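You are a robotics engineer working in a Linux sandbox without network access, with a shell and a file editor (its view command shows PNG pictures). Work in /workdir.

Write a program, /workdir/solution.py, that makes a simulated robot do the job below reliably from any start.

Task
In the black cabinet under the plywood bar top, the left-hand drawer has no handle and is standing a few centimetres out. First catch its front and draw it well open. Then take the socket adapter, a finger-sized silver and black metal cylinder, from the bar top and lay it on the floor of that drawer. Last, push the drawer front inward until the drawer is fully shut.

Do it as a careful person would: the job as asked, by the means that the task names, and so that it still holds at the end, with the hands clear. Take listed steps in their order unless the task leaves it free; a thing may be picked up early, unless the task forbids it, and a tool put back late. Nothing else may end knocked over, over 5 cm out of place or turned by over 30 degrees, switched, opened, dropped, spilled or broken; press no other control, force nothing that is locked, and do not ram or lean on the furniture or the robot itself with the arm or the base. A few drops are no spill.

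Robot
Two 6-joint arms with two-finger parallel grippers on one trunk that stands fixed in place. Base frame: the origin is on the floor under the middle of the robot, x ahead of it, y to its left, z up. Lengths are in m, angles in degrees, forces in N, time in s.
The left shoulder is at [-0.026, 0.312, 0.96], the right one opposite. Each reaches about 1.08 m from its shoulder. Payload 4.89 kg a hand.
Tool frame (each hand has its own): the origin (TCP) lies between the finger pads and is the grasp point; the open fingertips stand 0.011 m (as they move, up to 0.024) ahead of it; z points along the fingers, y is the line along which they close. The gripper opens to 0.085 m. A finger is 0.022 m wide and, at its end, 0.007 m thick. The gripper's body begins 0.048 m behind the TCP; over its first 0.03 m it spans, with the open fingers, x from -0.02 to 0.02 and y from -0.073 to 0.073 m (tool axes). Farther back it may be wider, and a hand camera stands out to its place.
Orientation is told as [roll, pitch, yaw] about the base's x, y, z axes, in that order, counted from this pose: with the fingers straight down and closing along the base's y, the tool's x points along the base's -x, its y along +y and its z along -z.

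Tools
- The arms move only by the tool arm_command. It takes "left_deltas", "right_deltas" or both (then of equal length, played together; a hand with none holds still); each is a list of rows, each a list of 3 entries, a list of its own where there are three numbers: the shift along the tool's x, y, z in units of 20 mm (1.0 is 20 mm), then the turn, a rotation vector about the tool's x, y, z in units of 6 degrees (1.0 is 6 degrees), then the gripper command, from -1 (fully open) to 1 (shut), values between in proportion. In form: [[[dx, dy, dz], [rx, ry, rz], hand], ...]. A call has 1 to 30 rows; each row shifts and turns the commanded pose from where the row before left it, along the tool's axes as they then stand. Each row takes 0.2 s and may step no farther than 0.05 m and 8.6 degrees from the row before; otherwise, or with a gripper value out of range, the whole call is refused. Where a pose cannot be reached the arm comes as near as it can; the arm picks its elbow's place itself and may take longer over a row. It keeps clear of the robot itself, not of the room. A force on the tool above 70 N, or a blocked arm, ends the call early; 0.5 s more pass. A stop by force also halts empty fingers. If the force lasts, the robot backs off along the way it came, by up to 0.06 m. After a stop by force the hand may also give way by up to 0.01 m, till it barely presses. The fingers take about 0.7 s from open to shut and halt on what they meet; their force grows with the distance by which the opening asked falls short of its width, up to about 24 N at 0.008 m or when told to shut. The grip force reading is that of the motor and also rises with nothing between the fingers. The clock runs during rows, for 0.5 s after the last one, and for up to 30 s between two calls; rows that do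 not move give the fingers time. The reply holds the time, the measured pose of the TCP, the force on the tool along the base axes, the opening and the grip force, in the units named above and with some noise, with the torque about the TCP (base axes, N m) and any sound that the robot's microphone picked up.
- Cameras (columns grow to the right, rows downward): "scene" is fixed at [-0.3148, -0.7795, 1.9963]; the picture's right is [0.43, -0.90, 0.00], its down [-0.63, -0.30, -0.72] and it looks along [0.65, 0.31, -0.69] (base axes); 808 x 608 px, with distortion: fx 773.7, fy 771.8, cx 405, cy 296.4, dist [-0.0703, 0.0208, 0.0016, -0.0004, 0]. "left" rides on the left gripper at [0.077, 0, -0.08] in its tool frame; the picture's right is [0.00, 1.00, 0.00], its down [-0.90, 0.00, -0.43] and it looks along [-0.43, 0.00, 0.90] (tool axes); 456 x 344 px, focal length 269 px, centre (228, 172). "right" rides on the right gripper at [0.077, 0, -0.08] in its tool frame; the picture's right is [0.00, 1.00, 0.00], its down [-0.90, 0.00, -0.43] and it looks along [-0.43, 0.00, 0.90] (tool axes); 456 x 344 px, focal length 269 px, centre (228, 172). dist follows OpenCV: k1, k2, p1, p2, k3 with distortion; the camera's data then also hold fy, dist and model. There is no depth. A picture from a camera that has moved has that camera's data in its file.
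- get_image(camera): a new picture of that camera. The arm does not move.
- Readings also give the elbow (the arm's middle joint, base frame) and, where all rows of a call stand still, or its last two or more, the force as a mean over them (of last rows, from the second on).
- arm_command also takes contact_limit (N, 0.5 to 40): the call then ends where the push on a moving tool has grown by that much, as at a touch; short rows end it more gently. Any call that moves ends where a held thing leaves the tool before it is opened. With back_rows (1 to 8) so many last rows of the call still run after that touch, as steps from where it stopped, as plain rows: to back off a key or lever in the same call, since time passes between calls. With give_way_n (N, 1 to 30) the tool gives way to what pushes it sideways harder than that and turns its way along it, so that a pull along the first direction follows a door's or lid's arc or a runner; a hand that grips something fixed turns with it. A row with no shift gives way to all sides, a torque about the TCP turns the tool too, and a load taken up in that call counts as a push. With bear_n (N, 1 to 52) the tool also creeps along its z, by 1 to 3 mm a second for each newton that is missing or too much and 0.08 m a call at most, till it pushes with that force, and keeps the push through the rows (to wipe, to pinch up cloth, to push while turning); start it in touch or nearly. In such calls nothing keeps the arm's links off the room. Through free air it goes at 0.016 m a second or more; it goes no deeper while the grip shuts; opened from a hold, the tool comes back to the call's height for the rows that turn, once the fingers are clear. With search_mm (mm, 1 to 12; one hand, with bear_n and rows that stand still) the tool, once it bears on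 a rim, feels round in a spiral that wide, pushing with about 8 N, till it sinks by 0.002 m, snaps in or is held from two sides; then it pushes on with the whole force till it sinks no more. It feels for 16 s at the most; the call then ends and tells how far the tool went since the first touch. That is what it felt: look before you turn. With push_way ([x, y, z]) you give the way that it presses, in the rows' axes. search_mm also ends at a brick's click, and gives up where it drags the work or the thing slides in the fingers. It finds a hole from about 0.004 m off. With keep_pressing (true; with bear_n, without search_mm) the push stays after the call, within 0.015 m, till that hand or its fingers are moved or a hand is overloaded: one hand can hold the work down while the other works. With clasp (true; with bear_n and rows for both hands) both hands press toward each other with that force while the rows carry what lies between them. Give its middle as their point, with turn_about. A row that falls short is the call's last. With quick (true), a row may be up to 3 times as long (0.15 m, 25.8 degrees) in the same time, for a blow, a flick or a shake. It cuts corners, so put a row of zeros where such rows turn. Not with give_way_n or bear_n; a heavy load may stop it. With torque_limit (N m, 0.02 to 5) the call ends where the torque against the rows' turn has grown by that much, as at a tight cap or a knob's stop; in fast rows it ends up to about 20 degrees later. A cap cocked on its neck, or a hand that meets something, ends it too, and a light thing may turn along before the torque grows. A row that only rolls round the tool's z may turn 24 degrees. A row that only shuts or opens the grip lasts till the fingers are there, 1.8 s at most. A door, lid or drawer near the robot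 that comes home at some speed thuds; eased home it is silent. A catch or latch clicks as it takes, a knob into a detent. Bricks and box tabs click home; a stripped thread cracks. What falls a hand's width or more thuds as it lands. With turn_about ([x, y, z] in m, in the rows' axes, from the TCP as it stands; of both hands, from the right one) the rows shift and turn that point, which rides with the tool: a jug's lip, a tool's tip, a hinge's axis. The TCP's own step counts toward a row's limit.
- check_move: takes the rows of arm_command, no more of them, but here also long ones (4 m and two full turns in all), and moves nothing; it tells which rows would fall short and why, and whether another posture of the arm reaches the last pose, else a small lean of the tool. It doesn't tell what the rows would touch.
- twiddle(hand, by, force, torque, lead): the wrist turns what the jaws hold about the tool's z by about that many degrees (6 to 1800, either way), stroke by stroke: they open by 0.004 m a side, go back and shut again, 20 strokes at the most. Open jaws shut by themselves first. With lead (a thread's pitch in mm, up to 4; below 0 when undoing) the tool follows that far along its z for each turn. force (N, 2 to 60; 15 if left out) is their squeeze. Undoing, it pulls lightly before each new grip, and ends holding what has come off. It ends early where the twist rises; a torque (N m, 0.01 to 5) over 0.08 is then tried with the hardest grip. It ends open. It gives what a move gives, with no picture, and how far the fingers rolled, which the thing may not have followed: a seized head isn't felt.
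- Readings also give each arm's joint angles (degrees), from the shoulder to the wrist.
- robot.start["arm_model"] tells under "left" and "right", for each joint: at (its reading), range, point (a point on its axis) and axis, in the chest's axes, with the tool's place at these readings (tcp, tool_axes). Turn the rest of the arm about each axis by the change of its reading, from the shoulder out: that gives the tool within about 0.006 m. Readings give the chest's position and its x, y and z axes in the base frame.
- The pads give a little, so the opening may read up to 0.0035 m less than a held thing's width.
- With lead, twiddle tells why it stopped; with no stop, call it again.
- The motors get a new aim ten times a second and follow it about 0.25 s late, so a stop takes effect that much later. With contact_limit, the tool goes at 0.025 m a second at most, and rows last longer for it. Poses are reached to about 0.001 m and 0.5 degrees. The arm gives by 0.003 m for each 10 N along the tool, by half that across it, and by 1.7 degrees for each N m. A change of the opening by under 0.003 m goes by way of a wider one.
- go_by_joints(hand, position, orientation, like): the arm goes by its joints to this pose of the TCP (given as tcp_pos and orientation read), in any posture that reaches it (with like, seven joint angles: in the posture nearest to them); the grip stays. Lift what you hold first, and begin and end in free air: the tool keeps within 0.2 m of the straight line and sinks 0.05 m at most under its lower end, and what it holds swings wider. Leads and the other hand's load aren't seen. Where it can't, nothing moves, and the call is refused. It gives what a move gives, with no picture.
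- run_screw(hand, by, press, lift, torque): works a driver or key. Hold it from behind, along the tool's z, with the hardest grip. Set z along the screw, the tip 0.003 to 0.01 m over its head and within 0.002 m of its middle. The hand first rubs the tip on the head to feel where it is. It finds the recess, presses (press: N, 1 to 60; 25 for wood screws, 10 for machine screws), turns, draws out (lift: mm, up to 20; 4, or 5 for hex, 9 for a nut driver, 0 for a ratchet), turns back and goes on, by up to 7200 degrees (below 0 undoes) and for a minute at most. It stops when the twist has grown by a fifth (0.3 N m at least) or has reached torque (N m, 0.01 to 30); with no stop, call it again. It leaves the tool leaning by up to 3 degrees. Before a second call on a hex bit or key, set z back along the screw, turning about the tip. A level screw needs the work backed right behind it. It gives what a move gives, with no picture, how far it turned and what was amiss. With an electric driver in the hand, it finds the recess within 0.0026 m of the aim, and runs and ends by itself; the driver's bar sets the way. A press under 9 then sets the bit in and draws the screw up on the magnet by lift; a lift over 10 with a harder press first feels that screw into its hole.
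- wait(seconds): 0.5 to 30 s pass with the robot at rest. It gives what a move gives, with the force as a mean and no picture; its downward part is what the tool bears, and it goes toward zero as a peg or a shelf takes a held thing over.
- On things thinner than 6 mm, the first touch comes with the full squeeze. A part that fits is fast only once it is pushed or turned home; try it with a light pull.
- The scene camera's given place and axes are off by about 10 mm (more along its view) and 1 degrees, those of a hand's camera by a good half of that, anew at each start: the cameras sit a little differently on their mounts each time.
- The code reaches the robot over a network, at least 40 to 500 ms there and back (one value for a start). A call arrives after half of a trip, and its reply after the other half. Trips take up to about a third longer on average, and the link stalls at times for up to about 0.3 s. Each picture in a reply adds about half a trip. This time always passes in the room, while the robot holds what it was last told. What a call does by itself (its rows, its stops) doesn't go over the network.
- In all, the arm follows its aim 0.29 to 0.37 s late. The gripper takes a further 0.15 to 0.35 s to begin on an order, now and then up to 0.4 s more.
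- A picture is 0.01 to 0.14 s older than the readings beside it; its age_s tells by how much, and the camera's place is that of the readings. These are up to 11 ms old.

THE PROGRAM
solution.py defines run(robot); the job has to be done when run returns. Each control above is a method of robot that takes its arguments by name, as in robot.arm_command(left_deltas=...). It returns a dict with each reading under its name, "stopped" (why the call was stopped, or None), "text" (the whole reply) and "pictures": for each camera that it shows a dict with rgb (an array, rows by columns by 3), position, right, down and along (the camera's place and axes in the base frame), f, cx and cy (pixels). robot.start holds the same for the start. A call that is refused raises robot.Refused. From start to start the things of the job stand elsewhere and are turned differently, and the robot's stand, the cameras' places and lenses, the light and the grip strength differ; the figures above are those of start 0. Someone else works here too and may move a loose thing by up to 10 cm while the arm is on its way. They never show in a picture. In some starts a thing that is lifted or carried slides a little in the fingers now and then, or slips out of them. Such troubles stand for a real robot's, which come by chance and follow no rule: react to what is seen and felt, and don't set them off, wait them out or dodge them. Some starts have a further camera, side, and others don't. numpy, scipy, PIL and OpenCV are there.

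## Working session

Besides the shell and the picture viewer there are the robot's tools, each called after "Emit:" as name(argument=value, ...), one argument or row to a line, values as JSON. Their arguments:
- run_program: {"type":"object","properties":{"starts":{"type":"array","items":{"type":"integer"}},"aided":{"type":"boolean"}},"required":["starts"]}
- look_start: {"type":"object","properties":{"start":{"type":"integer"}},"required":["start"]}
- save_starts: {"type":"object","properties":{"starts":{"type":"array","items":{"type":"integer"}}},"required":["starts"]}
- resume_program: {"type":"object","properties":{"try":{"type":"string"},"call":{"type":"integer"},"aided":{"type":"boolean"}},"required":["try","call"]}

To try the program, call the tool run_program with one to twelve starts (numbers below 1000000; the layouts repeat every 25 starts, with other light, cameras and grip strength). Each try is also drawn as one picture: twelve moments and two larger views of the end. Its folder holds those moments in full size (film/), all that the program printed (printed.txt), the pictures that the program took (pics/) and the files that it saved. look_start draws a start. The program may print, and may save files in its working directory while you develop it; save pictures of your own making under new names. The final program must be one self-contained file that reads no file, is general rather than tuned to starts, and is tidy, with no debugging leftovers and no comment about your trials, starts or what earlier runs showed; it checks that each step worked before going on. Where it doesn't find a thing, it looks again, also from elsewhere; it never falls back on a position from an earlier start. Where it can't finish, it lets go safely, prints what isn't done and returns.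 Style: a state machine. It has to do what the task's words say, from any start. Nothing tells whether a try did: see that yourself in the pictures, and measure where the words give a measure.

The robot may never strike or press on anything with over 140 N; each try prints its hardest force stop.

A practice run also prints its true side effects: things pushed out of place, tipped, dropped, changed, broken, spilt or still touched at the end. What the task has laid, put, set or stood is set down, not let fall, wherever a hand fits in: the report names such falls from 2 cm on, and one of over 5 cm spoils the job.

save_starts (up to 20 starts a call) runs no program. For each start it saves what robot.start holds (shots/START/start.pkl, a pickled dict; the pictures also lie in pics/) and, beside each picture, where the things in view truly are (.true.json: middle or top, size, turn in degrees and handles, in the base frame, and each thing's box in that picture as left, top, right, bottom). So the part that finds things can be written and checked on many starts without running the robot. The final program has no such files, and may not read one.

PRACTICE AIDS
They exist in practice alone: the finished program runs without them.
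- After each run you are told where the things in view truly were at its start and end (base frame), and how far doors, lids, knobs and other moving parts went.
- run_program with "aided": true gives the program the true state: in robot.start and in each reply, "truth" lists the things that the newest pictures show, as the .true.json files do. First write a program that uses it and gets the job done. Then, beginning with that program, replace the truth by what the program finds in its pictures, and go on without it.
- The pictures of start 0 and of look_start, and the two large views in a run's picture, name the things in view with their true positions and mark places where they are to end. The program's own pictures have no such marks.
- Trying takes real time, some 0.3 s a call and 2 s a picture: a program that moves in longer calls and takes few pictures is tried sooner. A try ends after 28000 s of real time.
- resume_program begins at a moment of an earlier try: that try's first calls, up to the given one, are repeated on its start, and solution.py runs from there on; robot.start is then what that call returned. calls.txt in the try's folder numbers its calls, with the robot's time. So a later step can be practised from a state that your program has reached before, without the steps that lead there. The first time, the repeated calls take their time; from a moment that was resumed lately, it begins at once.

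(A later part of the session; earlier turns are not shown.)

```bash
cd /workdir && cat dev/p3_move.py dev/p4_plan.py
```

```text
# ---------------------------------------------------------------- moving

class ArmModel:
    """Inverse kinematics of one arm (elbow up), worked out in the left arm's mirror image."""

    def __init__(self, side, start):
        model = start["arm_model"][side]
        at, axes = np.array(model["point"]), np.array(model["axis"])
        self.hand = 1 if side == "left" else -1
        self.mirror = np.diag([1.0, self.hand, 1.0])
        self.base = at[0] + start["chest position"]
        self.upper = np.linalg.norm(np.cross(at[3] - at[1], axes[1]))
        self.fore = np.linalg.norm(np.cross(at[4] - at[3], axes[1]))
        self.aside = abs((at[5] - at[0]) @ axes[1])
        self.link = abs((at[6] - at[5]) @ axes[5])
        self.tool = abs((np.array(model["tcp"]) - at[5]) @ axes[6])
        self.limits = np.delete(np.array(model["range"]), 2, 0)

    def solve(self, tcp, axes):
        """For stacks of poses: joint angles, spare reach, and spheres that cover the arm."""
        place, tool = (tcp - self.base) @ self.mirror, self.mirror @ axes @ self.mirror
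        ahead = tool[..., 2]
        wrist = place - self.tool * ahead
        span = np.maximum(np.hypot(wrist[:, 0], wrist[:, 1]), self.aside)
        heading = np.degrees(np.arctan2(wrist[:, 1], wrist[:, 0]) + np.arcsin(self.aside / span))
        forward, outward = level(heading), level(heading + 90)
        link = np.cross(ahead, outward)
        link /= np.linalg.norm(link, axis=1, keepdims=True)
        knuckle = wrist - self.link * link
        fore_end = knuckle + self.aside * outward
        distance = np.linalg.norm(fore_end, axis=1)
        bend = np.arccos(np.clip((distance ** 2 - self.upper ** 2 - self.fore ** 2)
                                 / (2 * self.upper * self.fore), -1, 1))
        lean = (np.arctan2((fore_end * forward).sum(1), fore_end[:, 2])
                - np.arctan2(self.fore * np.sin(bend), self.upper + self.fore * np.cos(bend)))
        joints = np.degrees(np.column_stack([
            -np.radians(heading), lean, bend,
            lean + bend + np.arctan2(link[:, 2], (link * forward).sum(1)),
            np.arccos(-(ahead * outward).sum(1)),
            np.arctan2(-(link * tool[..., 1]).sum(1), -(link * tool[..., 0]).sum(1))]))
        elbow = self.upper * (np.sin(lean)[:, None] * forward + np.cos(lean)[:, None] * UP)
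        links = [elbow + share * (fore_end - elbow) for share in np.linspace(0.3, 1, 6)]
        links += [fore_end + 0.03 * outward, fore_end - 0.06 * outward, knuckle,
                  knuckle - 0.02 * link, wrist - 0.02 * ahead]
        links += [place - back * ahead for back in (0.12, 0.16, 0.2)]
        hand = np.array([[0, -0.053, -0.066], [0, 0, -0.066], [0, 0.053, -0.066],
                         LENS - 0.0125 * LENS_AXES[:, 2]])
        centres = np.concatenate([np.stack(links, 1) @ self.mirror + self.base,
                                  tcp[:, None] + hand @ axes.transpose(0, 2, 1)], 1)
        radii = np.r_[[0.044] * len(links), [0.021] * len(hand)]
        return joints, self.upper + self.fore - distance, centres, radii

    def margins(self, tcp, axes, cabinet):
        """Spare reach (negative beyond a joint's range) and clearance from the furniture."""
        tcp, axes = np.reshape(tcp, (-1, 3)), np.reshape(axes, (-1, 3, 3))
        axes = np.broadcast_to(axes, (len(tcp), 3, 3))
        joints, spare, centres, radii = self.solve(tcp, axes)
        in_range = ((joints[:, [0, 1, 3, 4, 5]] > self.limits[[0, 1, 3, 4, 5], 0] + 6)
                    & (joints[:, [0, 1, 3, 4, 5]] < self.limits[[0, 1, 3, 4, 5], 1] - 6)).all(1)
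        in_range &= (joints[:, 2] < self.limits[2, 1] - 6) & (np.abs(joints[:, 4] - 90) < 60)
        return np.where(in_range, spare, -1), (cabinet.clearance(centres) - radii).min(1)

    def roll(self, tcp, axes):
        """The last joint's angle at a pose, as a turn about the tool's z."""
        return -self.hand * self.solve(tcp[None], axes[None])[0][0, 5]


class Hand:
    """One arm with its gripper and camera."""

    def __init__(self, robot, side):
        self.robot, self.side = robot, side
        self.model = ArmModel(side, robot.start)
        self.grip = -1.0
        self.mount = None
        self.parked = False
        self._read(robot.start)

    def _read(self, reply):
        self.tcp = np.array(reply[f"{self.side}_tcp_pos"])
        angles = reply[f"{self.side}_orientation"]
        self.axes = Rotation.from_euler("xyz", angles, degrees=True).as_matrix() @ POINTING_DOWN
        self.opening = reply[f"{self.side}_opening"]

    def _send(self, rows, **options):
        """Play rows; False if they were stopped."""
        for first in range(0, len(rows), 30):
            reply = self.robot.arm_command(
                **{f"{self.side}_deltas": rows[first:first + 30]}, **options)
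            self._read(reply)
            if reply["stopped"]:
                return False
        return True

    def _still(self, count):
        return [[[0, 0, 0], [0, 0, 0], self.grip]] * count

    def move(self, *poses, speed=0.2, touch=None):
        """Go straight through poses (place, axes). False if the way ended early.

        With touch, the way ends where the push on the hand has grown by so many N.
        """
        tcp, axes, rows = self.tcp, self.axes, []
        for place, target in poses:
            swing = Rotation.from_matrix(axes.T @ target).as_rotvec(degrees=True)
            count = int(max(np.linalg.norm(place - tcp) / (0.2 * speed),
                            np.linalg.norm(swing) / 8)) + 1
            for _ in range(count):
                shift = (place - tcp) / count @ axes
                rows.append([(shift / 0.02).tolist(), (swing / count / 6).tolist(), self.grip])
                axes = axes @ Rotation.from_rotvec(swing / count, degrees=True).as_matrix()
            tcp = place
        self.parked = False
        if not self._send(rows + self._still(2), **({"contact_limit": touch} if touch else {})):
            return False
        skew = np.degrees(Rotation.from_matrix(self.axes.T @ axes).magnitude())
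        return np.linalg.norm(self.tcp - tcp) < 0.012 and skew < 4

    def swing_to(self, place, axes):
        """Poses on the straight way to a pose that turn the last joint within its range."""
        roll = self.model.roll(place, axes) - self.model.roll(self.tcp, self.axes)
        rest = Rotation.from_matrix(self.axes.T @ axes @ turn("z", -roll)).as_rotvec()
        shares = np.linspace(0, 1, int(abs(roll) // 100) + 2)[1:]
        return [(self.tcp + share * (place - self.tcp),
                 self.axes @ Rotation.from_rotvec(share * rest).as_matrix() @ turn("z", share * roll))
                for share in shares]

    def set_opening(self, opening):
        grip = float(np.clip(1 - 2 * opening / FULL_OPENING, -1, 1))
        if grip != self.grip:
            self.grip = grip
            self._send(self._still(3))

    def look(self):
        picture = self.robot.get_image(camera=self.side)["pictures"][self.side]
        return View(picture, np.zeros(6) if self.mount is None else self.mount)


# ---------------------------------------------------------------- grasp planning

@dataclass
class Hold:
    """The fingertips round a point of the adapter's axis.

    With a positive lean the camera hangs under the hand, with a negative one it is on top.
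    """
    point: np.ndarray
    heading: float
    lean: float

    def toward(self, other, share):
        return Hold(self.point + share * (other.point - self.point),
                    self.heading + share * (other.heading - self.heading),
                    self.lean + share * (other.lean - self.lean))

    def backed(self, rise):
        """The same hold, drawn up and back."""
        way = tool_axes(self.heading, np.clip(self.lean, -32, 32))[:, 2]
        return Hold(self.point + rise * way / way[2], self.heading, self.lean)


@dataclass
class Grasp:
    """A way to take the adapter and to set it down again, keeping it level."""
    hand: Hand
    width: float
    source: Hold
    target: Hold

    def pose(self, hold):
        """The tool's pose for a hold; the fingertips just clear what the adapter lies on."""
        axes, slope = tool_axes(hold.heading, hold.lean), np.radians(abs(self.source.lean))
        beyond = (RADIUS - FINGER_HALF * np.sin(slope) - TIP_GAP) / np.cos(slope)
        return hold.point - (tip_length(self.width) - beyond) * axes[:, 2], axes

    def glide(self, start, end):
        """Holds from one to another, turning the way round that the last joint allows."""
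        roll = self.hand.model.roll(*self.pose(end)) - self.hand.model.roll(*self.pose(start))
        swing = wrapped(end.heading - start.heading + roll) - roll
        end = Hold(end.point, start.heading + swing, end.lean)
        return [start.toward(end, share) for share in np.linspace(0, 1, 7)]

    def way(self, cabinet):
        """Poses from just over the source to just over the target, low over the bar top."""
        source, target = self.source, self.target
        if target.point[2] > BAR_TOP:
            holds = self.glide(source.backed(CARRY_LIFT), target.backed(CARRY_LIFT))
        else:
            entry = target.backed(ENTRY_RISE)
            height = BAR_TOP + RADIUS + CARRY_LIFT
            crossing = np.clip(cabinet.to_local(source.point)[1], -0.09, 0.09)
            edge = replace(target, point=cabinet.to_base([BAR_EDGE + 0.02, crossing, height]))
            beyond = replace(target, point=np.r_[entry.point[:2], height])
            holds = self.glide(source.backed(CARRY_LIFT), edge)
            holds += [beyond, entry, target.backed(CARRY_LIFT)]
        return [self.pose(hold) for hold in holds]

    def margin(self, cabinet):
        """The least room left, in reach and round the arm, on the whole way."""
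        def least(poses):
            spare, clearance = self.hand.model.margins(*map(np.array, zip(*poses)), cabinet)
            return min(spare.min() - 0.01, clearance.min() - 0.006)

        taking = least([self.pose(self.source), self.pose(self.source.backed(HOVER))])
        if taking < 0:
            return taking
        return min(taking, least([*self.way(cabinet), self.pose(self.target)]))


def best_grasp(costed, cabinet):
    """Of (cost, grasp) pairs the workable one that is cheapest, given its margin."""
    best, least = None, np.inf
    for cost, grasp in sorted(costed, key=lambda pair: pair[0]):
        if cost >= least:
            break
        margin = grasp.margin(cabinet)
        cost += 400 * max(0.015 - margin, 0)
        if margin > 0 and cost < least:
            best, least = grasp, cost
    return best


def grasps_to_lay(hands, adapter, floor):
    """Grips that can go straight on into the drawer, leaning in under the counter."""
    yaw = floor.cabinet.yaw
    silver = adapter.middle + GRIP_OFFSET * level(adapter.heading)
    for hand, flip in itertools.product(hands, (0, 180)):
        cost, heading = 2 * (hand is not hands[0]), adapter.heading + flip
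        lengthwise = floor.best_spot(LENGTHWISE, hand.model.hand)
        crosswise = floor.best_spot(CROSSWISE, hand.model.hand)
        for lean in range(26, 39, 3) if lengthwise is not None else ():
            target = Hold(lengthwise + GRIP_OFFSET * level(yaw + flip), yaw, lean)
            yield cost + abs(lean - 30) / 3, Grasp(hand, 2 * RADIUS, Hold(silver, heading, lean), target)
        for lean in range(0, 43, 6) if crosswise is not None else ():
            yield cost + 8 + lean / 8, Grasp(hand, LENGTH, Hold(adapter.middle, heading + 90, lean),
                                             Hold(crosswise, yaw, 30))


def grasps_to_fetch(hands, adapter, cabinet):
    """Far-reaching grips that bring the adapter to the near side of the bar top."""
    def outward(hand, place):
        return np.degrees(np.arctan2(*(place - hand.model.base)[1::-1]))

    for hand, skew, flip, lean in itertools.product(
            hands, [*range(-40, 41, 10), 90], (0, 180), range(-60, 61, 6)):
        side = np.clip(cabinet.to_local(hand.model.base)[1], -0.25, 0.25)
        place = cabinet.to_base([BAR_EDGE + 0.07, side, BAR_TOP + RADIUS])
        width, offset = (LENGTH, 0) if skew == 90 else (2 * RADIUS, GRIP_OFFSET)
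        source = Hold(adapter.middle + offset * level(adapter.heading),
                      adapter.heading + flip + skew, lean)
        ahead = 180 * (lean < 0)
        aside = np.clip(wrapped(source.heading - ahead - outward(hand, source.point)), -20, 20)
        yield (min(abs(skew), 50) / 4 + abs(lean) / 8 + 2 * (hand is not hands[0]),
               Grasp(hand, width, source, Hold(place, outward(hand, place) + ahead + aside, lean)))
```

```bash
cd /workdir && cat dev/p5_job.py dev/p9_debug.py
```

```text
# ---------------------------------------------------------------- the job

class Job:
    """The state machine. Each state is a method that gives the next state's name."""

    VISITS = {"find_cabinet": 4, "measure_cabinet": 4, "draw_open": 5, "check_open": 5,
              "map_floor": 3, "find_adapter": 14, "hover": 24, "grip": 12, "carry": 8,
              "set_down": 8, "check_drawer": 2, "push_shut": 4, "clear_away": 1}

    def __init__(self, robot):
        self.robot = robot
        self.hands = [Hand(robot, "left"), Hand(robot, "right")]
        self.views = [View(robot.start["pictures"][hand.side], np.zeros(6)) for hand in self.hands]
        self.visits = Counter()
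        self.to_do = ["draw the drawer open", "lay the adapter in it", "push the drawer shut"]
        self.cabinet = self.floor = self.adapter = self.grasp = None
        self.holding = False

    def run(self):
        state = "find_cabinet"
        while state:
            self.visits[state] += 1
            if self.visits[state] > self.VISITS[state]:
                raise GiveUp(f"step '{state}' did not succeed")
            state = getattr(self, state)()

    # -- helpers

    @property
    def hand(self):
        return self.hands[0]

    def use(self, hand):
        """Make a hand the working one, with the other out of its way and its camera calibrated."""
        if hand is not self.hand:
            self.park()
            self.hands.reverse()
        if hand.mount is None:
            self.calibrate()

    def park(self):
        if not self.hand.parked:
            self.travel(np.array([0.3, 0.5 * self.hand.model.hand, 1.3]), POINTING_DOWN)
            self.hand.parked = True

    def travel(self, place, axes):
        """Go through free air, round the bar's edge where the straight way isn't free."""
        hand = self.hand
        ends = self.cabinet.to_local([hand.tcp, place]) if self.cabinet else None
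        if ends is not None and ends[:, 2].min() < FREE_ABOVE and ends[:, 0].max() > FREE_BEFORE:
            low = ends[:, 2].argmin()
            corner = [min(ends[low, 0], FREE_BEFORE), ends[low, 1], FREE_ABOVE]
            hand.move(*hand.swing_to(self.cabinet.to_base(corner), (hand.axes, axes)[low]))
        return hand.move(*hand.swing_to(place, axes))

    def can_reach(self, place, axes):
        spare, clearance = self.hand.model.margins(place, axes, self.cabinet)
        return spare.min() > 0.005 and clearance.min() > 0.005

    def looks(self, *viewpoints):
        """Pictures from viewpoints (x, y, z, lean), cabinet frame, skipping those out of reach."""
        for *local, lean in viewpoints:
            pose = self.cabinet.to_base(local), self.cabinet.tool(lean)
            if self.can_reach(*pose) and self.travel(*pose):
                yield self.hand.look()

    def own_side(self, limit):
        """The cabinet y in front of the working arm, within a limit."""
        return np.clip(self.cabinet.to_local(self.hand.model.base)[1], -limit, limit)

    def calibrate(self):
        y = self.own_side(0.2)
        for view in self.looks(*[(-0.06, y + dy, 1.2, lean) for lean in (20, 30)
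                                 for dy in (0, -0.1, 0.1)], (-0.15, y, 1.22, 30)):
            self.hand.mount = fit_mount(view)
            if self.hand.mount is not None:
                return
        raise GiveUp(f"the {self.hand.side} camera doesn't show its fingers")

    def on_bar(self, places):
        x = self.cabinet.to_local(places)[..., 0]
        return (x > BAR_EDGE + 0.008) & (x < BAR_BACK)

    def has_adapter(self):
        self.holding = abs(self.hand.opening - self.grasp.width) < 0.008
        return self.holding

    def withdraw(self, rise):
        """Back out along the fingers, and open them."""
        hand = self.hand
        way = hand.axes[:, 2]
        hand.move((hand.tcp + rise * way / way[2], hand.axes), speed=0.1)
        hand.set_opening(FULL_OPENING)

    # -- states

    def find_cabinet(self):
        """Place the cabinet roughly, from the first pictures or else from a look round."""
        if self.visits["find_cabinet"] > 1:
            self.cabinet = None
            place = np.array([0.3, 0.1 * self.visits["find_cabinet"] * self.hand.model.hand, 1.3])
            for heading in (45, 0, -45):
                self.travel(place, tool_axes(heading, 25))
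                self.views.append(self.hand.look())
        self.cabinet = guess_cabinet(self.views[-5:])
        return "measure_cabinet" if self.cabinet else "find_cabinet"

    def measure_cabinet(self):
        """Measure the cabinet and the drawer's opening with the nearer hand's camera."""
        nearer = min(self.hands, key=lambda hand: np.hypot(*self.cabinet.to_local(hand.model.base)[:2]))
        if self.hand is nearer:
            self.hands.reverse()
        self.use(nearer)
        wide = list(self.looks((-0.32, 0.05, 1.22, 28)))
        self.views += wide
        guess, before = guess_cabinet(self.views[-5:]), self.cabinet
        if not guess or not wide:
            return "find_cabinet"
        self.cabinet = guess
        if np.hypot(guess.x - before.x, guess.y - before.y) > 0.08:
            return "measure_cabinet"
        self.cabinet = refine_cabinet(wide, guess) or guess
        for near in self.looks((-0.14, 0, 1.05, 5), (-0.2, 0.04, 1.1, 5)):
            cabinet = refine_cabinet([*wide, near], self.cabinet)
            opening = cabinet and measure_opening(near, cabinet)
            if opening:
                self.cabinet = replace(cabinet, opening=opening)
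                return "draw_open"
        return "find_cabinet"

    def draw_open(self):
        """Put one open finger behind the drawer's front, and pull."""
        hand, cabinet = self.hand, self.cabinet
        axes = cabinet.tool(30, 90 * hand.model.hand)
        along, inward = axes[:, 2], level(cabinet.yaw)
        behind = np.cross(along, level(cabinet.yaw + 90))
        edge = cabinet.to_base([-cabinet.opening, 0, FRONT_TOP])
        hooked = edge + (0.008 - FULL_OPENING / 2) * behind + (0.012 - TIP_OPEN) * along
        self.travel(hooked - 0.15 * along, axes)
        hand.move((hooked - 0.05 * along, axes), speed=0.1)
        if hand.move((hooked, axes), touch=4):
            pull = DRAW_TO - cabinet.opening + HOOK_SLACK
            hand.move((hooked - pull * inward, axes), touch=15)
            hand.move((hand.tcp + 0.008 * inward, axes), speed=0.02)
        cabinet.opening += max((hooked - hand.tcp) @ inward, 0)
        self.withdraw(0.13)
        return "check_open"

    def check_open(self):
        """See how far the drawer has come."""
        for expected in (self.cabinet.opening, 0.2, 0.06):
            view = next(self.looks((0.03 - expected, 0, 1.17, 0)), None)
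            opening = view and measure_opening(view, self.cabinet)
            if opening:
                self.cabinet.opening = opening
                if opening < WELL_OPEN:
                    return "draw_open"
                self.to_do.remove("draw the drawer open")
                return "map_floor"
        raise GiveUp("the drawer's front is not to be seen")

    def map_floor(self):
        """Find free floor in the drawer."""
        for view in self.looks(*FLOOR_VIEWS):
            self.floor = FloorMap(view, self.cabinet)
            if self.floor.best_spot(LENGTHWISE) is not None:
                return "find_adapter"
        raise GiveUp("there is no room on the drawer's floor")

    def find_adapter(self):
        """Look along the bar top."""
        first = self.cabinet.to_local(self.adapter.middle)[1] if self.adapter else 0.0
        for view in self.looks(*[(x, first + dy, 1.33, lean) for x, lean in ((-0.08, 32), (-0.17, 25))
                                 for dy in (0, -0.15, 0.15, -0.3, 0.3)]):
            adapter = find_adapter(view, BAR_TOP, self.on_bar)
            if adapter:
                self.adapter = adapter
                return "hover"
        return "check_drawer"

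    def hover(self):
        """Choose a grasp, go over the adapter, and see that it still lies there."""
        adapter, cabinet = self.adapter, self.cabinet
        self.grasp = grasp = (best_grasp(grasps_to_lay(self.hands, adapter, self.floor), cabinet)
                              or best_grasp(grasps_to_fetch(self.hands, adapter, cabinet), cabinet))
        if not grasp:
            raise GiveUp("the adapter is out of reach")
        self.use(grasp.hand)
        self.travel(*grasp.pose(grasp.source.backed(HOVER)))
        return self.take_aim() or "grip"

    def take_aim(self):
        """Correct the grasp by a new picture. Gives a state to go back to if that won't do."""
        before, source = self.adapter, self.grasp.source
        seen = find_adapter(self.hand.look(), BAR_TOP, self.on_bar)
        if not seen:
            return "find_adapter"
        self.adapter, twist = seen, wrapped(seen.heading - before.heading)
        if np.linalg.norm(seen.middle - before.middle) > 0.012 or abs(twist) > 8:
            return "hover"
        source.point = seen.middle + turn("z", twist) @ (source.point - before.middle)
        source.heading += twist
        return None

    def grip(self):
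        hand, grasp = self.hand, self.grasp
        hand.move(grasp.pose(grasp.source.backed(0.04)), speed=0.08)
        again = self.take_aim()
        if again:
            self.withdraw(HOVER - 0.04)
            return again
        hand.move(grasp.pose(grasp.source.backed(0.025)), speed=0.03)
        if hand.move(grasp.pose(grasp.source), speed=0.015, touch=4):
            hand.set_opening(0)
            if self.has_adapter():
                return "carry"
            hand.set_opening(FULL_OPENING)
        self.withdraw(HOVER)
        return "hover"

    def carry(self):
        hand, way = self.hand, self.grasp.way(self.cabinet)
        arrived = hand.move(way[0], speed=0.05) and self.has_adapter() and hand.move(*way[1:], speed=0.12)
        if self.has_adapter():
            if not arrived:
                raise GiveUp("the way with the adapter is blocked")
            return "set_down"
        self.withdraw(HOVER)
        return "find_adapter"

    def set_down(self):
        """Lower the adapter till it is borne, and let go."""
        hand, grasp = self.hand, self.grasp
        place, axes = grasp.pose(grasp.target)
        hand.move((place - TIP_GAP * UP, axes), speed=0.012, touch=3)
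        hand.set_opening(min(grasp.width + 0.018, FULL_OPENING))
        self.holding = False
        if grasp.target.point[2] > BAR_TOP:
            self.withdraw(HOVER)
            self.adapter = Adapter(grasp.target.point, grasp.target.heading)
            return "find_adapter"
        self.withdraw(ENTRY_RISE)
        return "check_drawer"

    def check_drawer(self):
        """See that the adapter lies on the drawer's floor."""
        for view in self.looks(*FLOOR_VIEWS):
            adapter = find_adapter(view, FLOOR_Z, lambda places: self.floor.room_at(places) > 0.004)
            if adapter:
                self.to_do.remove("lay the adapter in it")
                return "push_shut"
        return "find_adapter"

    def push_shut(self):
        """Push the front in with the shut fingertips, easing it home."""
        hand, cabinet = self.hand, self.cabinet

        def tips_at(x, lean):
            slope = np.radians(lean)
            ahead = TIP_SHUT * np.sin(slope) + FINGER_HALF * np.cos(slope)
            return cabinet.to_base([x - FRONT_THICK - ahead, 0, FRONT_TOP - 0.011]), cabinet.tool(lean)

        lean = np.interp(cabinet.opening, [0.1, DRAW_TO], [32, 8])
        place, axes = tips_at(-cabinet.opening - 0.02, lean)
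        self.travel(place + 0.13 * UP - 0.03 * level(cabinet.yaw) * (lean > 20), axes)
        hand.set_opening(0)
        home = False
        if (hand.move((place + 0.05 * UP, axes), speed=0.1) and hand.move((place, axes), touch=5)
                and hand.move(tips_at(-min(cabinet.opening, 0.1), 32), tips_at(-0.015, 32), touch=15)):
            stopped = not hand.move(tips_at(0.01, 32), speed=0.006, touch=10)
            home = stopped and (tips_at(0, 32)[0] - hand.tcp) @ level(cabinet.yaw) < 0.006
        left = (tips_at(0, 32)[0] - hand.tcp) @ level(cabinet.yaw)
        cabinet.opening = 0.0 if home else float(np.clip(left, 0, cabinet.opening))
        hand.move((hand.tcp - 0.03 * level(cabinet.yaw), hand.axes), speed=0.05)
        self.withdraw(0.13)
        if not home:
            return "push_shut"
        self.to_do.remove("push the drawer shut")
        return "clear_away"

    def clear_away(self):
        self.park()


def run(robot):
    job = Job(robot)
    try:
        job.run()
    except (GiveUp, robot.Refused) as trouble:
        print(f"Stopped: {trouble}. Not done: {', '.join(job.to_do)}.")
    else:
        print("Done: the adapter lies in the drawer, and the drawer is shut.")


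# DEV ONLY
import pickle, time as _time
np.set_printoptions(precision=4, suppress=True, linewidth=200)
_J = {}
_log = open('log.txt', 'w')
_print = print
def print(*a):
    if str(a[0]).startswith(('Done', 'Stopped')): _print(*a)
    _log.write(' '.join(map(str, a)).replace('np.float64', '') + '\n'); _log.flush()
def _wrap():
    for name in Job.VISITS:
        def mk(f, name):
            def g(self):
                _J['job'] = self
                print('==', name)
                r = f(self)
                if name in ('find_cabinet', 'measure_cabinet', 'check_open', 'push_shut'): print('   ', self.cabinet)
                if name == 'hover' and self.grasp:
                    g_ = self.grasp; print('   ', g_.hand.side, g_.width, g_.source, g_.target, self.cabinet.to_local(g_.target.point))
                return r
            return g
        setattr(Job, name, mk(getattr(Job, name), name))
    send = Hand._send
    def _send(self, rows, **o):
        ok = send(self, rows, **o); r = _J['reply']; c = _J['job'].cabinet
        print('  ', self.side[0], len(rows), o.get('contact_limit', ''), 'at', c.to_local(self.tcp) if c else self.tcp, 'F', r[self.side + '_ft_force'], 'w', self.opening, 't', r['time_s'], (r['stopped'] or '')[:110], r.get('sound') or r.get('sounds') or '', [l for l in r['text'].split('\n') if 'sound' in l or 'short' in l or 'heard' in l] or '')
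        if _J['job'].holding and len(rows) > 3: self.look()
        return ok
    Hand._send = _send
    read = Hand._read
    def _read(self, reply):
        _J['reply'] = reply; read(self, reply)
    Hand._read = _read
    look = Hand.look
    def _look(self):
        v = look(self); _J.setdefault('views', []).append(dict(v.__dict__, cab=dict(_J['job'].cabinet.__dict__) if _J['job'].cabinet else None, shade=None, clear=None)); print('   view', len(_J['views']) - 1); return v
    Hand.look = _look
    for name in ('find_adapter', 'fit_mount', 'measure_opening', 'refine_cabinet', 'guess_cabinet'):
        def mk(f, name):
            def g(*a):
                t = _time.process_time(); r = f(*a); print('   ', name, r, '%.1fs' % (_time.process_time() - t)); return r
            return g
        globals()[name] = mk(globals()[name], name)
_wrap()
_run = run
def run(robot):
    try: _run(robot)
    finally: pickle.dump(_J.get('views'), open('views.pkl', 'wb'))
```

```bash
cd /workdir && cat dev/t10.py dev/t9.py dev/t8.py dev/t1.py dev/vv.py dev/util.py dev/mont.py dev/t7.py; ls runs; ls runs/* | head -40
```

```text
exec(open('dev/vv.py').read())
from util import load,loadpic
from t1 import truecab
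E=[];RS={}
for run in sys.argv[1:]:
    s=int(run.split('start')[1]);T=Cabinet(**truecab(load(s%25)[1]).__dict__)
    fs=[f for f in sorted(glob.glob(run+'/pics/*t.png')) if '/000_' not in f][:8]
    V=[View(loadpic(f),np.zeros(6)) for f in fs]
    k=[i for i,v in enumerate(V) if abs(T.to_local(v.position)[2]-1.123)<0.02 and abs(T.to_local(v.position)[0]+0.225)<0.03][0]
    m=fit_mount(V[0]);vs=[V[0],V[k-1],V[k]]
    for v in vs: v.set_mount(m)
    c0=refine_cabinet(V[k-1],Cabinet(T.x+0.02,T.y-0.02,T.yaw+2))
    c,m2=fit_cabinet(vs,c0,m)
    f=lambda c:np.r_[(T.to_local([c.x,c.y,0])*1e3)[:2],c.yaw-T.yaw]
    o=measure_opening(V[k],c)
    E.append(np.r_[f(c0),f(c),1e3*(o-0.06)-f(c)[0]]);found,fit=LAST;n=0;txt=''
    for q,(v,l,e,a) in enumerate(found):
        r=fit.fun[n:n+len(l)];n+=len(l)
        if len(l)>3: txt+=' %d%d:%d/%.2f'%(q//3,q%3,len(l),np.median(r));RS.setdefault(q,[]).append(np.median(r))
    print(run[5:],E[-1].round(1),np.degrees(fit.x[3:]).round(2),(np.abs(fit.fun)<1).sum(),txt)
print(np.mean(E,0),np.std(E,0));print({k:round(float(np.mean(v)),2) for k,v in RS.items()})
exec(open('dev/vv.py').read())
from util import load
from t1 import truecab
import re
for run in sys.argv[1:]:
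    run=run.split('/')[-1];s=int(run.split('start')[1]);V=views(run);T=truecab(load(s%25)[1])
    c=[v.cab for v in V if v.cab and v.cab.opening>0.2][0]
    txt=open(f'runs/{run}/log.txt').read()
    m=re.search(r' 10 at \[\s*(\S+).*',txt[txt.find('== push_shut'):]) if 'push_shut' in txt else None
    op=re.findall(r'measure_opening (\S+)',txt)
    print(run,(T.to_local([c.x,c.y,0])*1e3).round(1)[:2],round(c.yaw-T.yaw,2),'stop true x',m and round(1e3*(float(m.group(1))+T.to_local([c.x,c.y,0])[0]),1),[o[:6] for o in op],re.search(r'fit_mount (\[.*\])',txt).group(1))
exec(open('dev/vv.py').read())
from util import load
from multiprocessing import Pool
class R: pass
V=views('008_start18');F0=FloorMap(V[4],V[4].cab)
SP={(len(f),s):F0.cabinet.to_local(F0.best_spot(f,s)) for f in (LENGTHWISE,CROSSWISE) for s in (1,-1)};print(SP)
class Fl:
    def best_spot(s,fp,side): return s.cabinet.to_base(SP[len(fp),side])
r=R();r.start=load(1)[0]
def one(k):
    g=np.random.default_rng(k)
    T=Cabinet(g.choice([.67,.72,.77,.82,.87,.92]),g.uniform(-.25,.25),0,0.35)
    hands=[Hand(r,'left'),Hand(r,'right')]
    if T.y<0: hands=hands[::-1]
    while 1:
        ad=Adapter(T.to_base([g.uniform(.09,.42),g.uniform(-.38,.3),1.091]),g.uniform(-180,180))
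        d=min(np.hypot(*(ad.middle-h.model.base)[:2]) for h in hands)
        if d<1.08: break
    fl=Fl();fl.cabinet=T;a=ad;seq=[]
    for n in range(3):
        G=best_grasp(grasps_to_lay(hands,a,fl),T)
        if G: seq.append('lay');break
        G=best_grasp(grasps_to_fetch(hands,a,T),T)
        if not G: seq.append('none');break
        seq.append('fetch');tw=G.target.heading-G.source.heading
        sk=0 if G.width==LENGTH else wrapped(G.source.heading-a.heading,180)
        hd=a.heading+tw+sk;a=Adapter(G.target.point-(0 if G.width==LENGTH else GRIP_OFFSET)*level(hd),hd)
    return T.x,round(T.y,2),round(d,3),T.to_local(ad.middle)[:2].round(2),round(ad.heading),tuple(seq)
with Pool(8) as p: res=p.map(one,range(400))
for lo,hi in ((0,.95),(.95,1.0),(1.0,1.03),(1.03,1.06),(1.06,1.1)): print(lo,hi,Counter(x[-1] for x in res if lo<=x[2]<hi))
for x in res:
    if x[-1][-1]!='lay' and x[2]<1.04: print(*x)
import sys,time;sys.path.insert(0,'/workdir/dev')
from util import load
exec(open('dev/p1_head.py').read()+open('dev/p2_see.py').read())
import pickle;DBG=1
def truecab(t):
    h=np.array(t[0]['handles'][0]);a=-np.array(t[0]['axis']);yaw=np.degrees(np.arctan2(a[1],a[0]))
    o=h+level(yaw)*(0.0133+t[0]['now'])+level(yaw+90)*0.002
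    return Cabinet(o[0],o[1],yaw,t[0]['now'])
if __name__=='__main__':
  for s in range(25):
    d,t=load(s);T=truecab(t);t0=time.time()
    vs=[View(d['pictures'][k],np.zeros(6)) for k in ('left','right')]
    c=find_cabinet(vs)
    if c is None: print(s,None);continue
    print(s,(T.to_local([c.x,c.y,0])*1e3).round(0)[:2],round(c.yaw-T.yaw,1),[measure_opening(v,c) and round(measure_opening(v,c),3) for v in vs],round(time.time()-t0,1))
  for r in ('006_start3','006_start5'):
    log=pickle.load(open(f'runs/{r}/log.pkl','rb'))
    m=fit_mount(View(log[0][4],np.zeros(6)));print(m[:3]*1e3,np.degrees(m[3:]))
    T=truecab(load(int(r[-1]))[1])
    for i in (1,2,3,6,9):
        v=View(log[i][4],m);c=refine_cabinet([v],T)
        print(i,c and ((T.to_local([c.x,c.y,0])*1e3).round(1)[:2],round(c.yaw-T.yaw,1),measure_opening(v,c)))
import sys,time,pickle,glob;sys.path.insert(0,'/workdir/dev')
exec(''.join(open(f'/workdir/dev/{p}.py').read() for p in ('p1_head','p2_see','p3_move','p4_plan')))
np.set_printoptions(precision=4,suppress=True,linewidth=180)
def views(run):
    out=[]
    for d in pickle.load(open(f'/workdir/runs/{run}/views.pkl','rb')):
        v=View.__new__(View);v.__dict__.update(d);v.shade=np.log(v.rgb.mean(2)+15).astype(np.float32);v.clear=v._beside_fingers()
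        v.cab=Cabinet(**d['cab']) if d['cab'] else None;out.append(v)
    return out
def onbar(c):
    def f(p): x=c.to_local(p)[...,0];return (x>BAR_EDGE+0.008)&(x<BAR_BACK)
    return f
def crop(v,p,r=40,s=4,img=None):
    u,w=np.int32(v.project(np.array(p)));im=np.pad(v.rgb if img is None else img,((r+200,r+200),(r+200,r+200),(0,0)))
    u=np.clip(u,-190,640);w=np.clip(w,-190,530)
    return cv2.resize(im[w+200:w+200+2*r,u+200:u+200+2*r,::-1],None,fx=s,fy=s,interpolation=cv2.INTER_NEAREST)
import pickle,json,numpy as np,cv2
np.set_printoptions(precision=4,suppress=True,linewidth=160)
def load(s):
    d=pickle.load(open(f'/workdir/shots/{s}/start.pkl','rb'))
    t=json.load(open(f'/workdir/shots/{s}/pics/000_scene.true.json'))['things']
    return d,t
def ray(c,u,v):
    K=np.array([[c['f'],0,c['cx']],[0,c.get('fy',c['f']),c['cy']],[0,0,1.]])
    x,y=cv2.undistortPoints(np.array([[[u,v]]],float),K,np.array(c.get('dist',[0,0,0,0,0]),float)).ravel()
    d=np.array(c['right'])*x+np.array(c['down'])*y+np.array(c['along'])
    return np.array(c['position'],float),d/np.linalg.norm(d)
def tri(rays):
    A=np.zeros((3,3));b=np.zeros(3)
    for o,d in rays:
        M=np.eye(3)-np.outer(d,d);A+=M;b+=M@o
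    p=np.linalg.solve(A,b)
    return p,[round(float(np.linalg.norm(np.cross(p-o,d))),4) for o,d in rays]
def loadpic(path):
    c=json.load(open(path[:-4]+'.json'))
    for k in ('position','right','down','along'): c[k]=np.array(c[k])
    c['rgb']=cv2.imread(path)[:,:,::-1].copy()
    return c
def proj(c,P):
    P=np.asarray(P,float);Q=P-c['position'];z=Q@c['along']
    x=Q@c['right']/z;y=Q@c['down']/z
    if 'dist' in c:
        k1,k2,p1,p2,k3=c['dist'];r2=x*x+y*y;g=1+k1*r2+k2*r2*r2+k3*r2**3
        x,y=x*g+2*p1*x*y+p2*(r2+2*x*x),y*g+p1*(r2+2*y*y)+2*p2*x*y
    return c['cx']+c['f']*x,c['cy']+c.get('fy',c['f'])*y,z
import sys,cv2,numpy as np,glob
def mont(files,out,cols=3,scale=1.3,gamma=1.0,label=True):
    ims=[]
    for f in files:
        im=cv2.imread(f) if isinstance(f,str) else f
        im=cv2.resize(im,(int(456*scale),int(344*scale)),interpolation=cv2.INTER_CUBIC if scale>1 else cv2.INTER_AREA)
        im=(255*(im/255.)**gamma).astype(np.uint8)
        if label and isinstance(f,str): cv2.putText(im,f.split('/')[1][:14]+' '+f.split('/')[-1][:9],(5,18),0,0.55,(0,255,0),2)
        ims.append(im)
    while len(ims)%cols: ims.append(np.zeros_like(ims[0]))
    cv2.imwrite(out,np.vstack([np.hstack(ims[i:i+cols]) for i in range(0,len(ims),cols)]))
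if __name__=='__main__':
    mont(sys.argv[4:],'/workdir/pics/m.png',int(sys.argv[1]),float(sys.argv[2]),float(sys.argv[3]))
exec(open('dev/vv.py').read())
from util import load
import re
fa=fit_adapter;last=[]
def fit_adapter(v,b,g,c):
    r=fa(v,b,g,c);last.append((int(b.sum()),round(1e3*r[1],1),round(np.percentile(c[b],80),2)));return r
for run in sys.argv[1:]:
    run=run.split('/')[-1];s=int(run.split('start')[1]);V=views(run)
    a=[x for x in load(s%25)[1] if 'adapter' in x['name']][0];P=np.array(a['centre'])
    for i,v in enumerate(V):
        if not v.cab or i<5 or i>12 or v.position[2]<1.15 or v.cab.to_local(v.position)[0]<-0.23 and v.position[2]<1.25: continue
        last.clear();r=find_adapter(v,BAR_TOP,onbar(v.cab))
        print(run,i,'d %.2f'%np.linalg.norm(v.position-P),r and ((1e3*(r.middle-P)[:2]).round(1),round(float(wrapped(r.heading-a['yaw']-180)),1)),str(last).replace('np.float64',''))
003_start3
004_start3
005_start3
006_start3
006_start5
007_start3
007_start5
008_start0
008_start17
008_start18
008_start20
008_start4
008_start5
008_start6
008_start8
009_start1
009_start10
009_start11
009_start12
009_start13
009_start14
009_start15
009_start18
009_start2
009_start4
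009_start7
009_start9
runs/003_start3:
calls.txt
film
film.png
pics
printed.txt
solution.py

runs/004_start3:
calls.txt
film
film.png
log.pkl
pics
printed.txt
solution.py

runs/005_start3:
calls.txt
film
film.png
log.pkl
pics
printed.txt
solution.py

runs/006_start3:
calls.txt
film
film.png
log.pkl
pics
printed.txt
solution.py

runs/006_start5:
calls.txt
film
film.png
log.pkl
```

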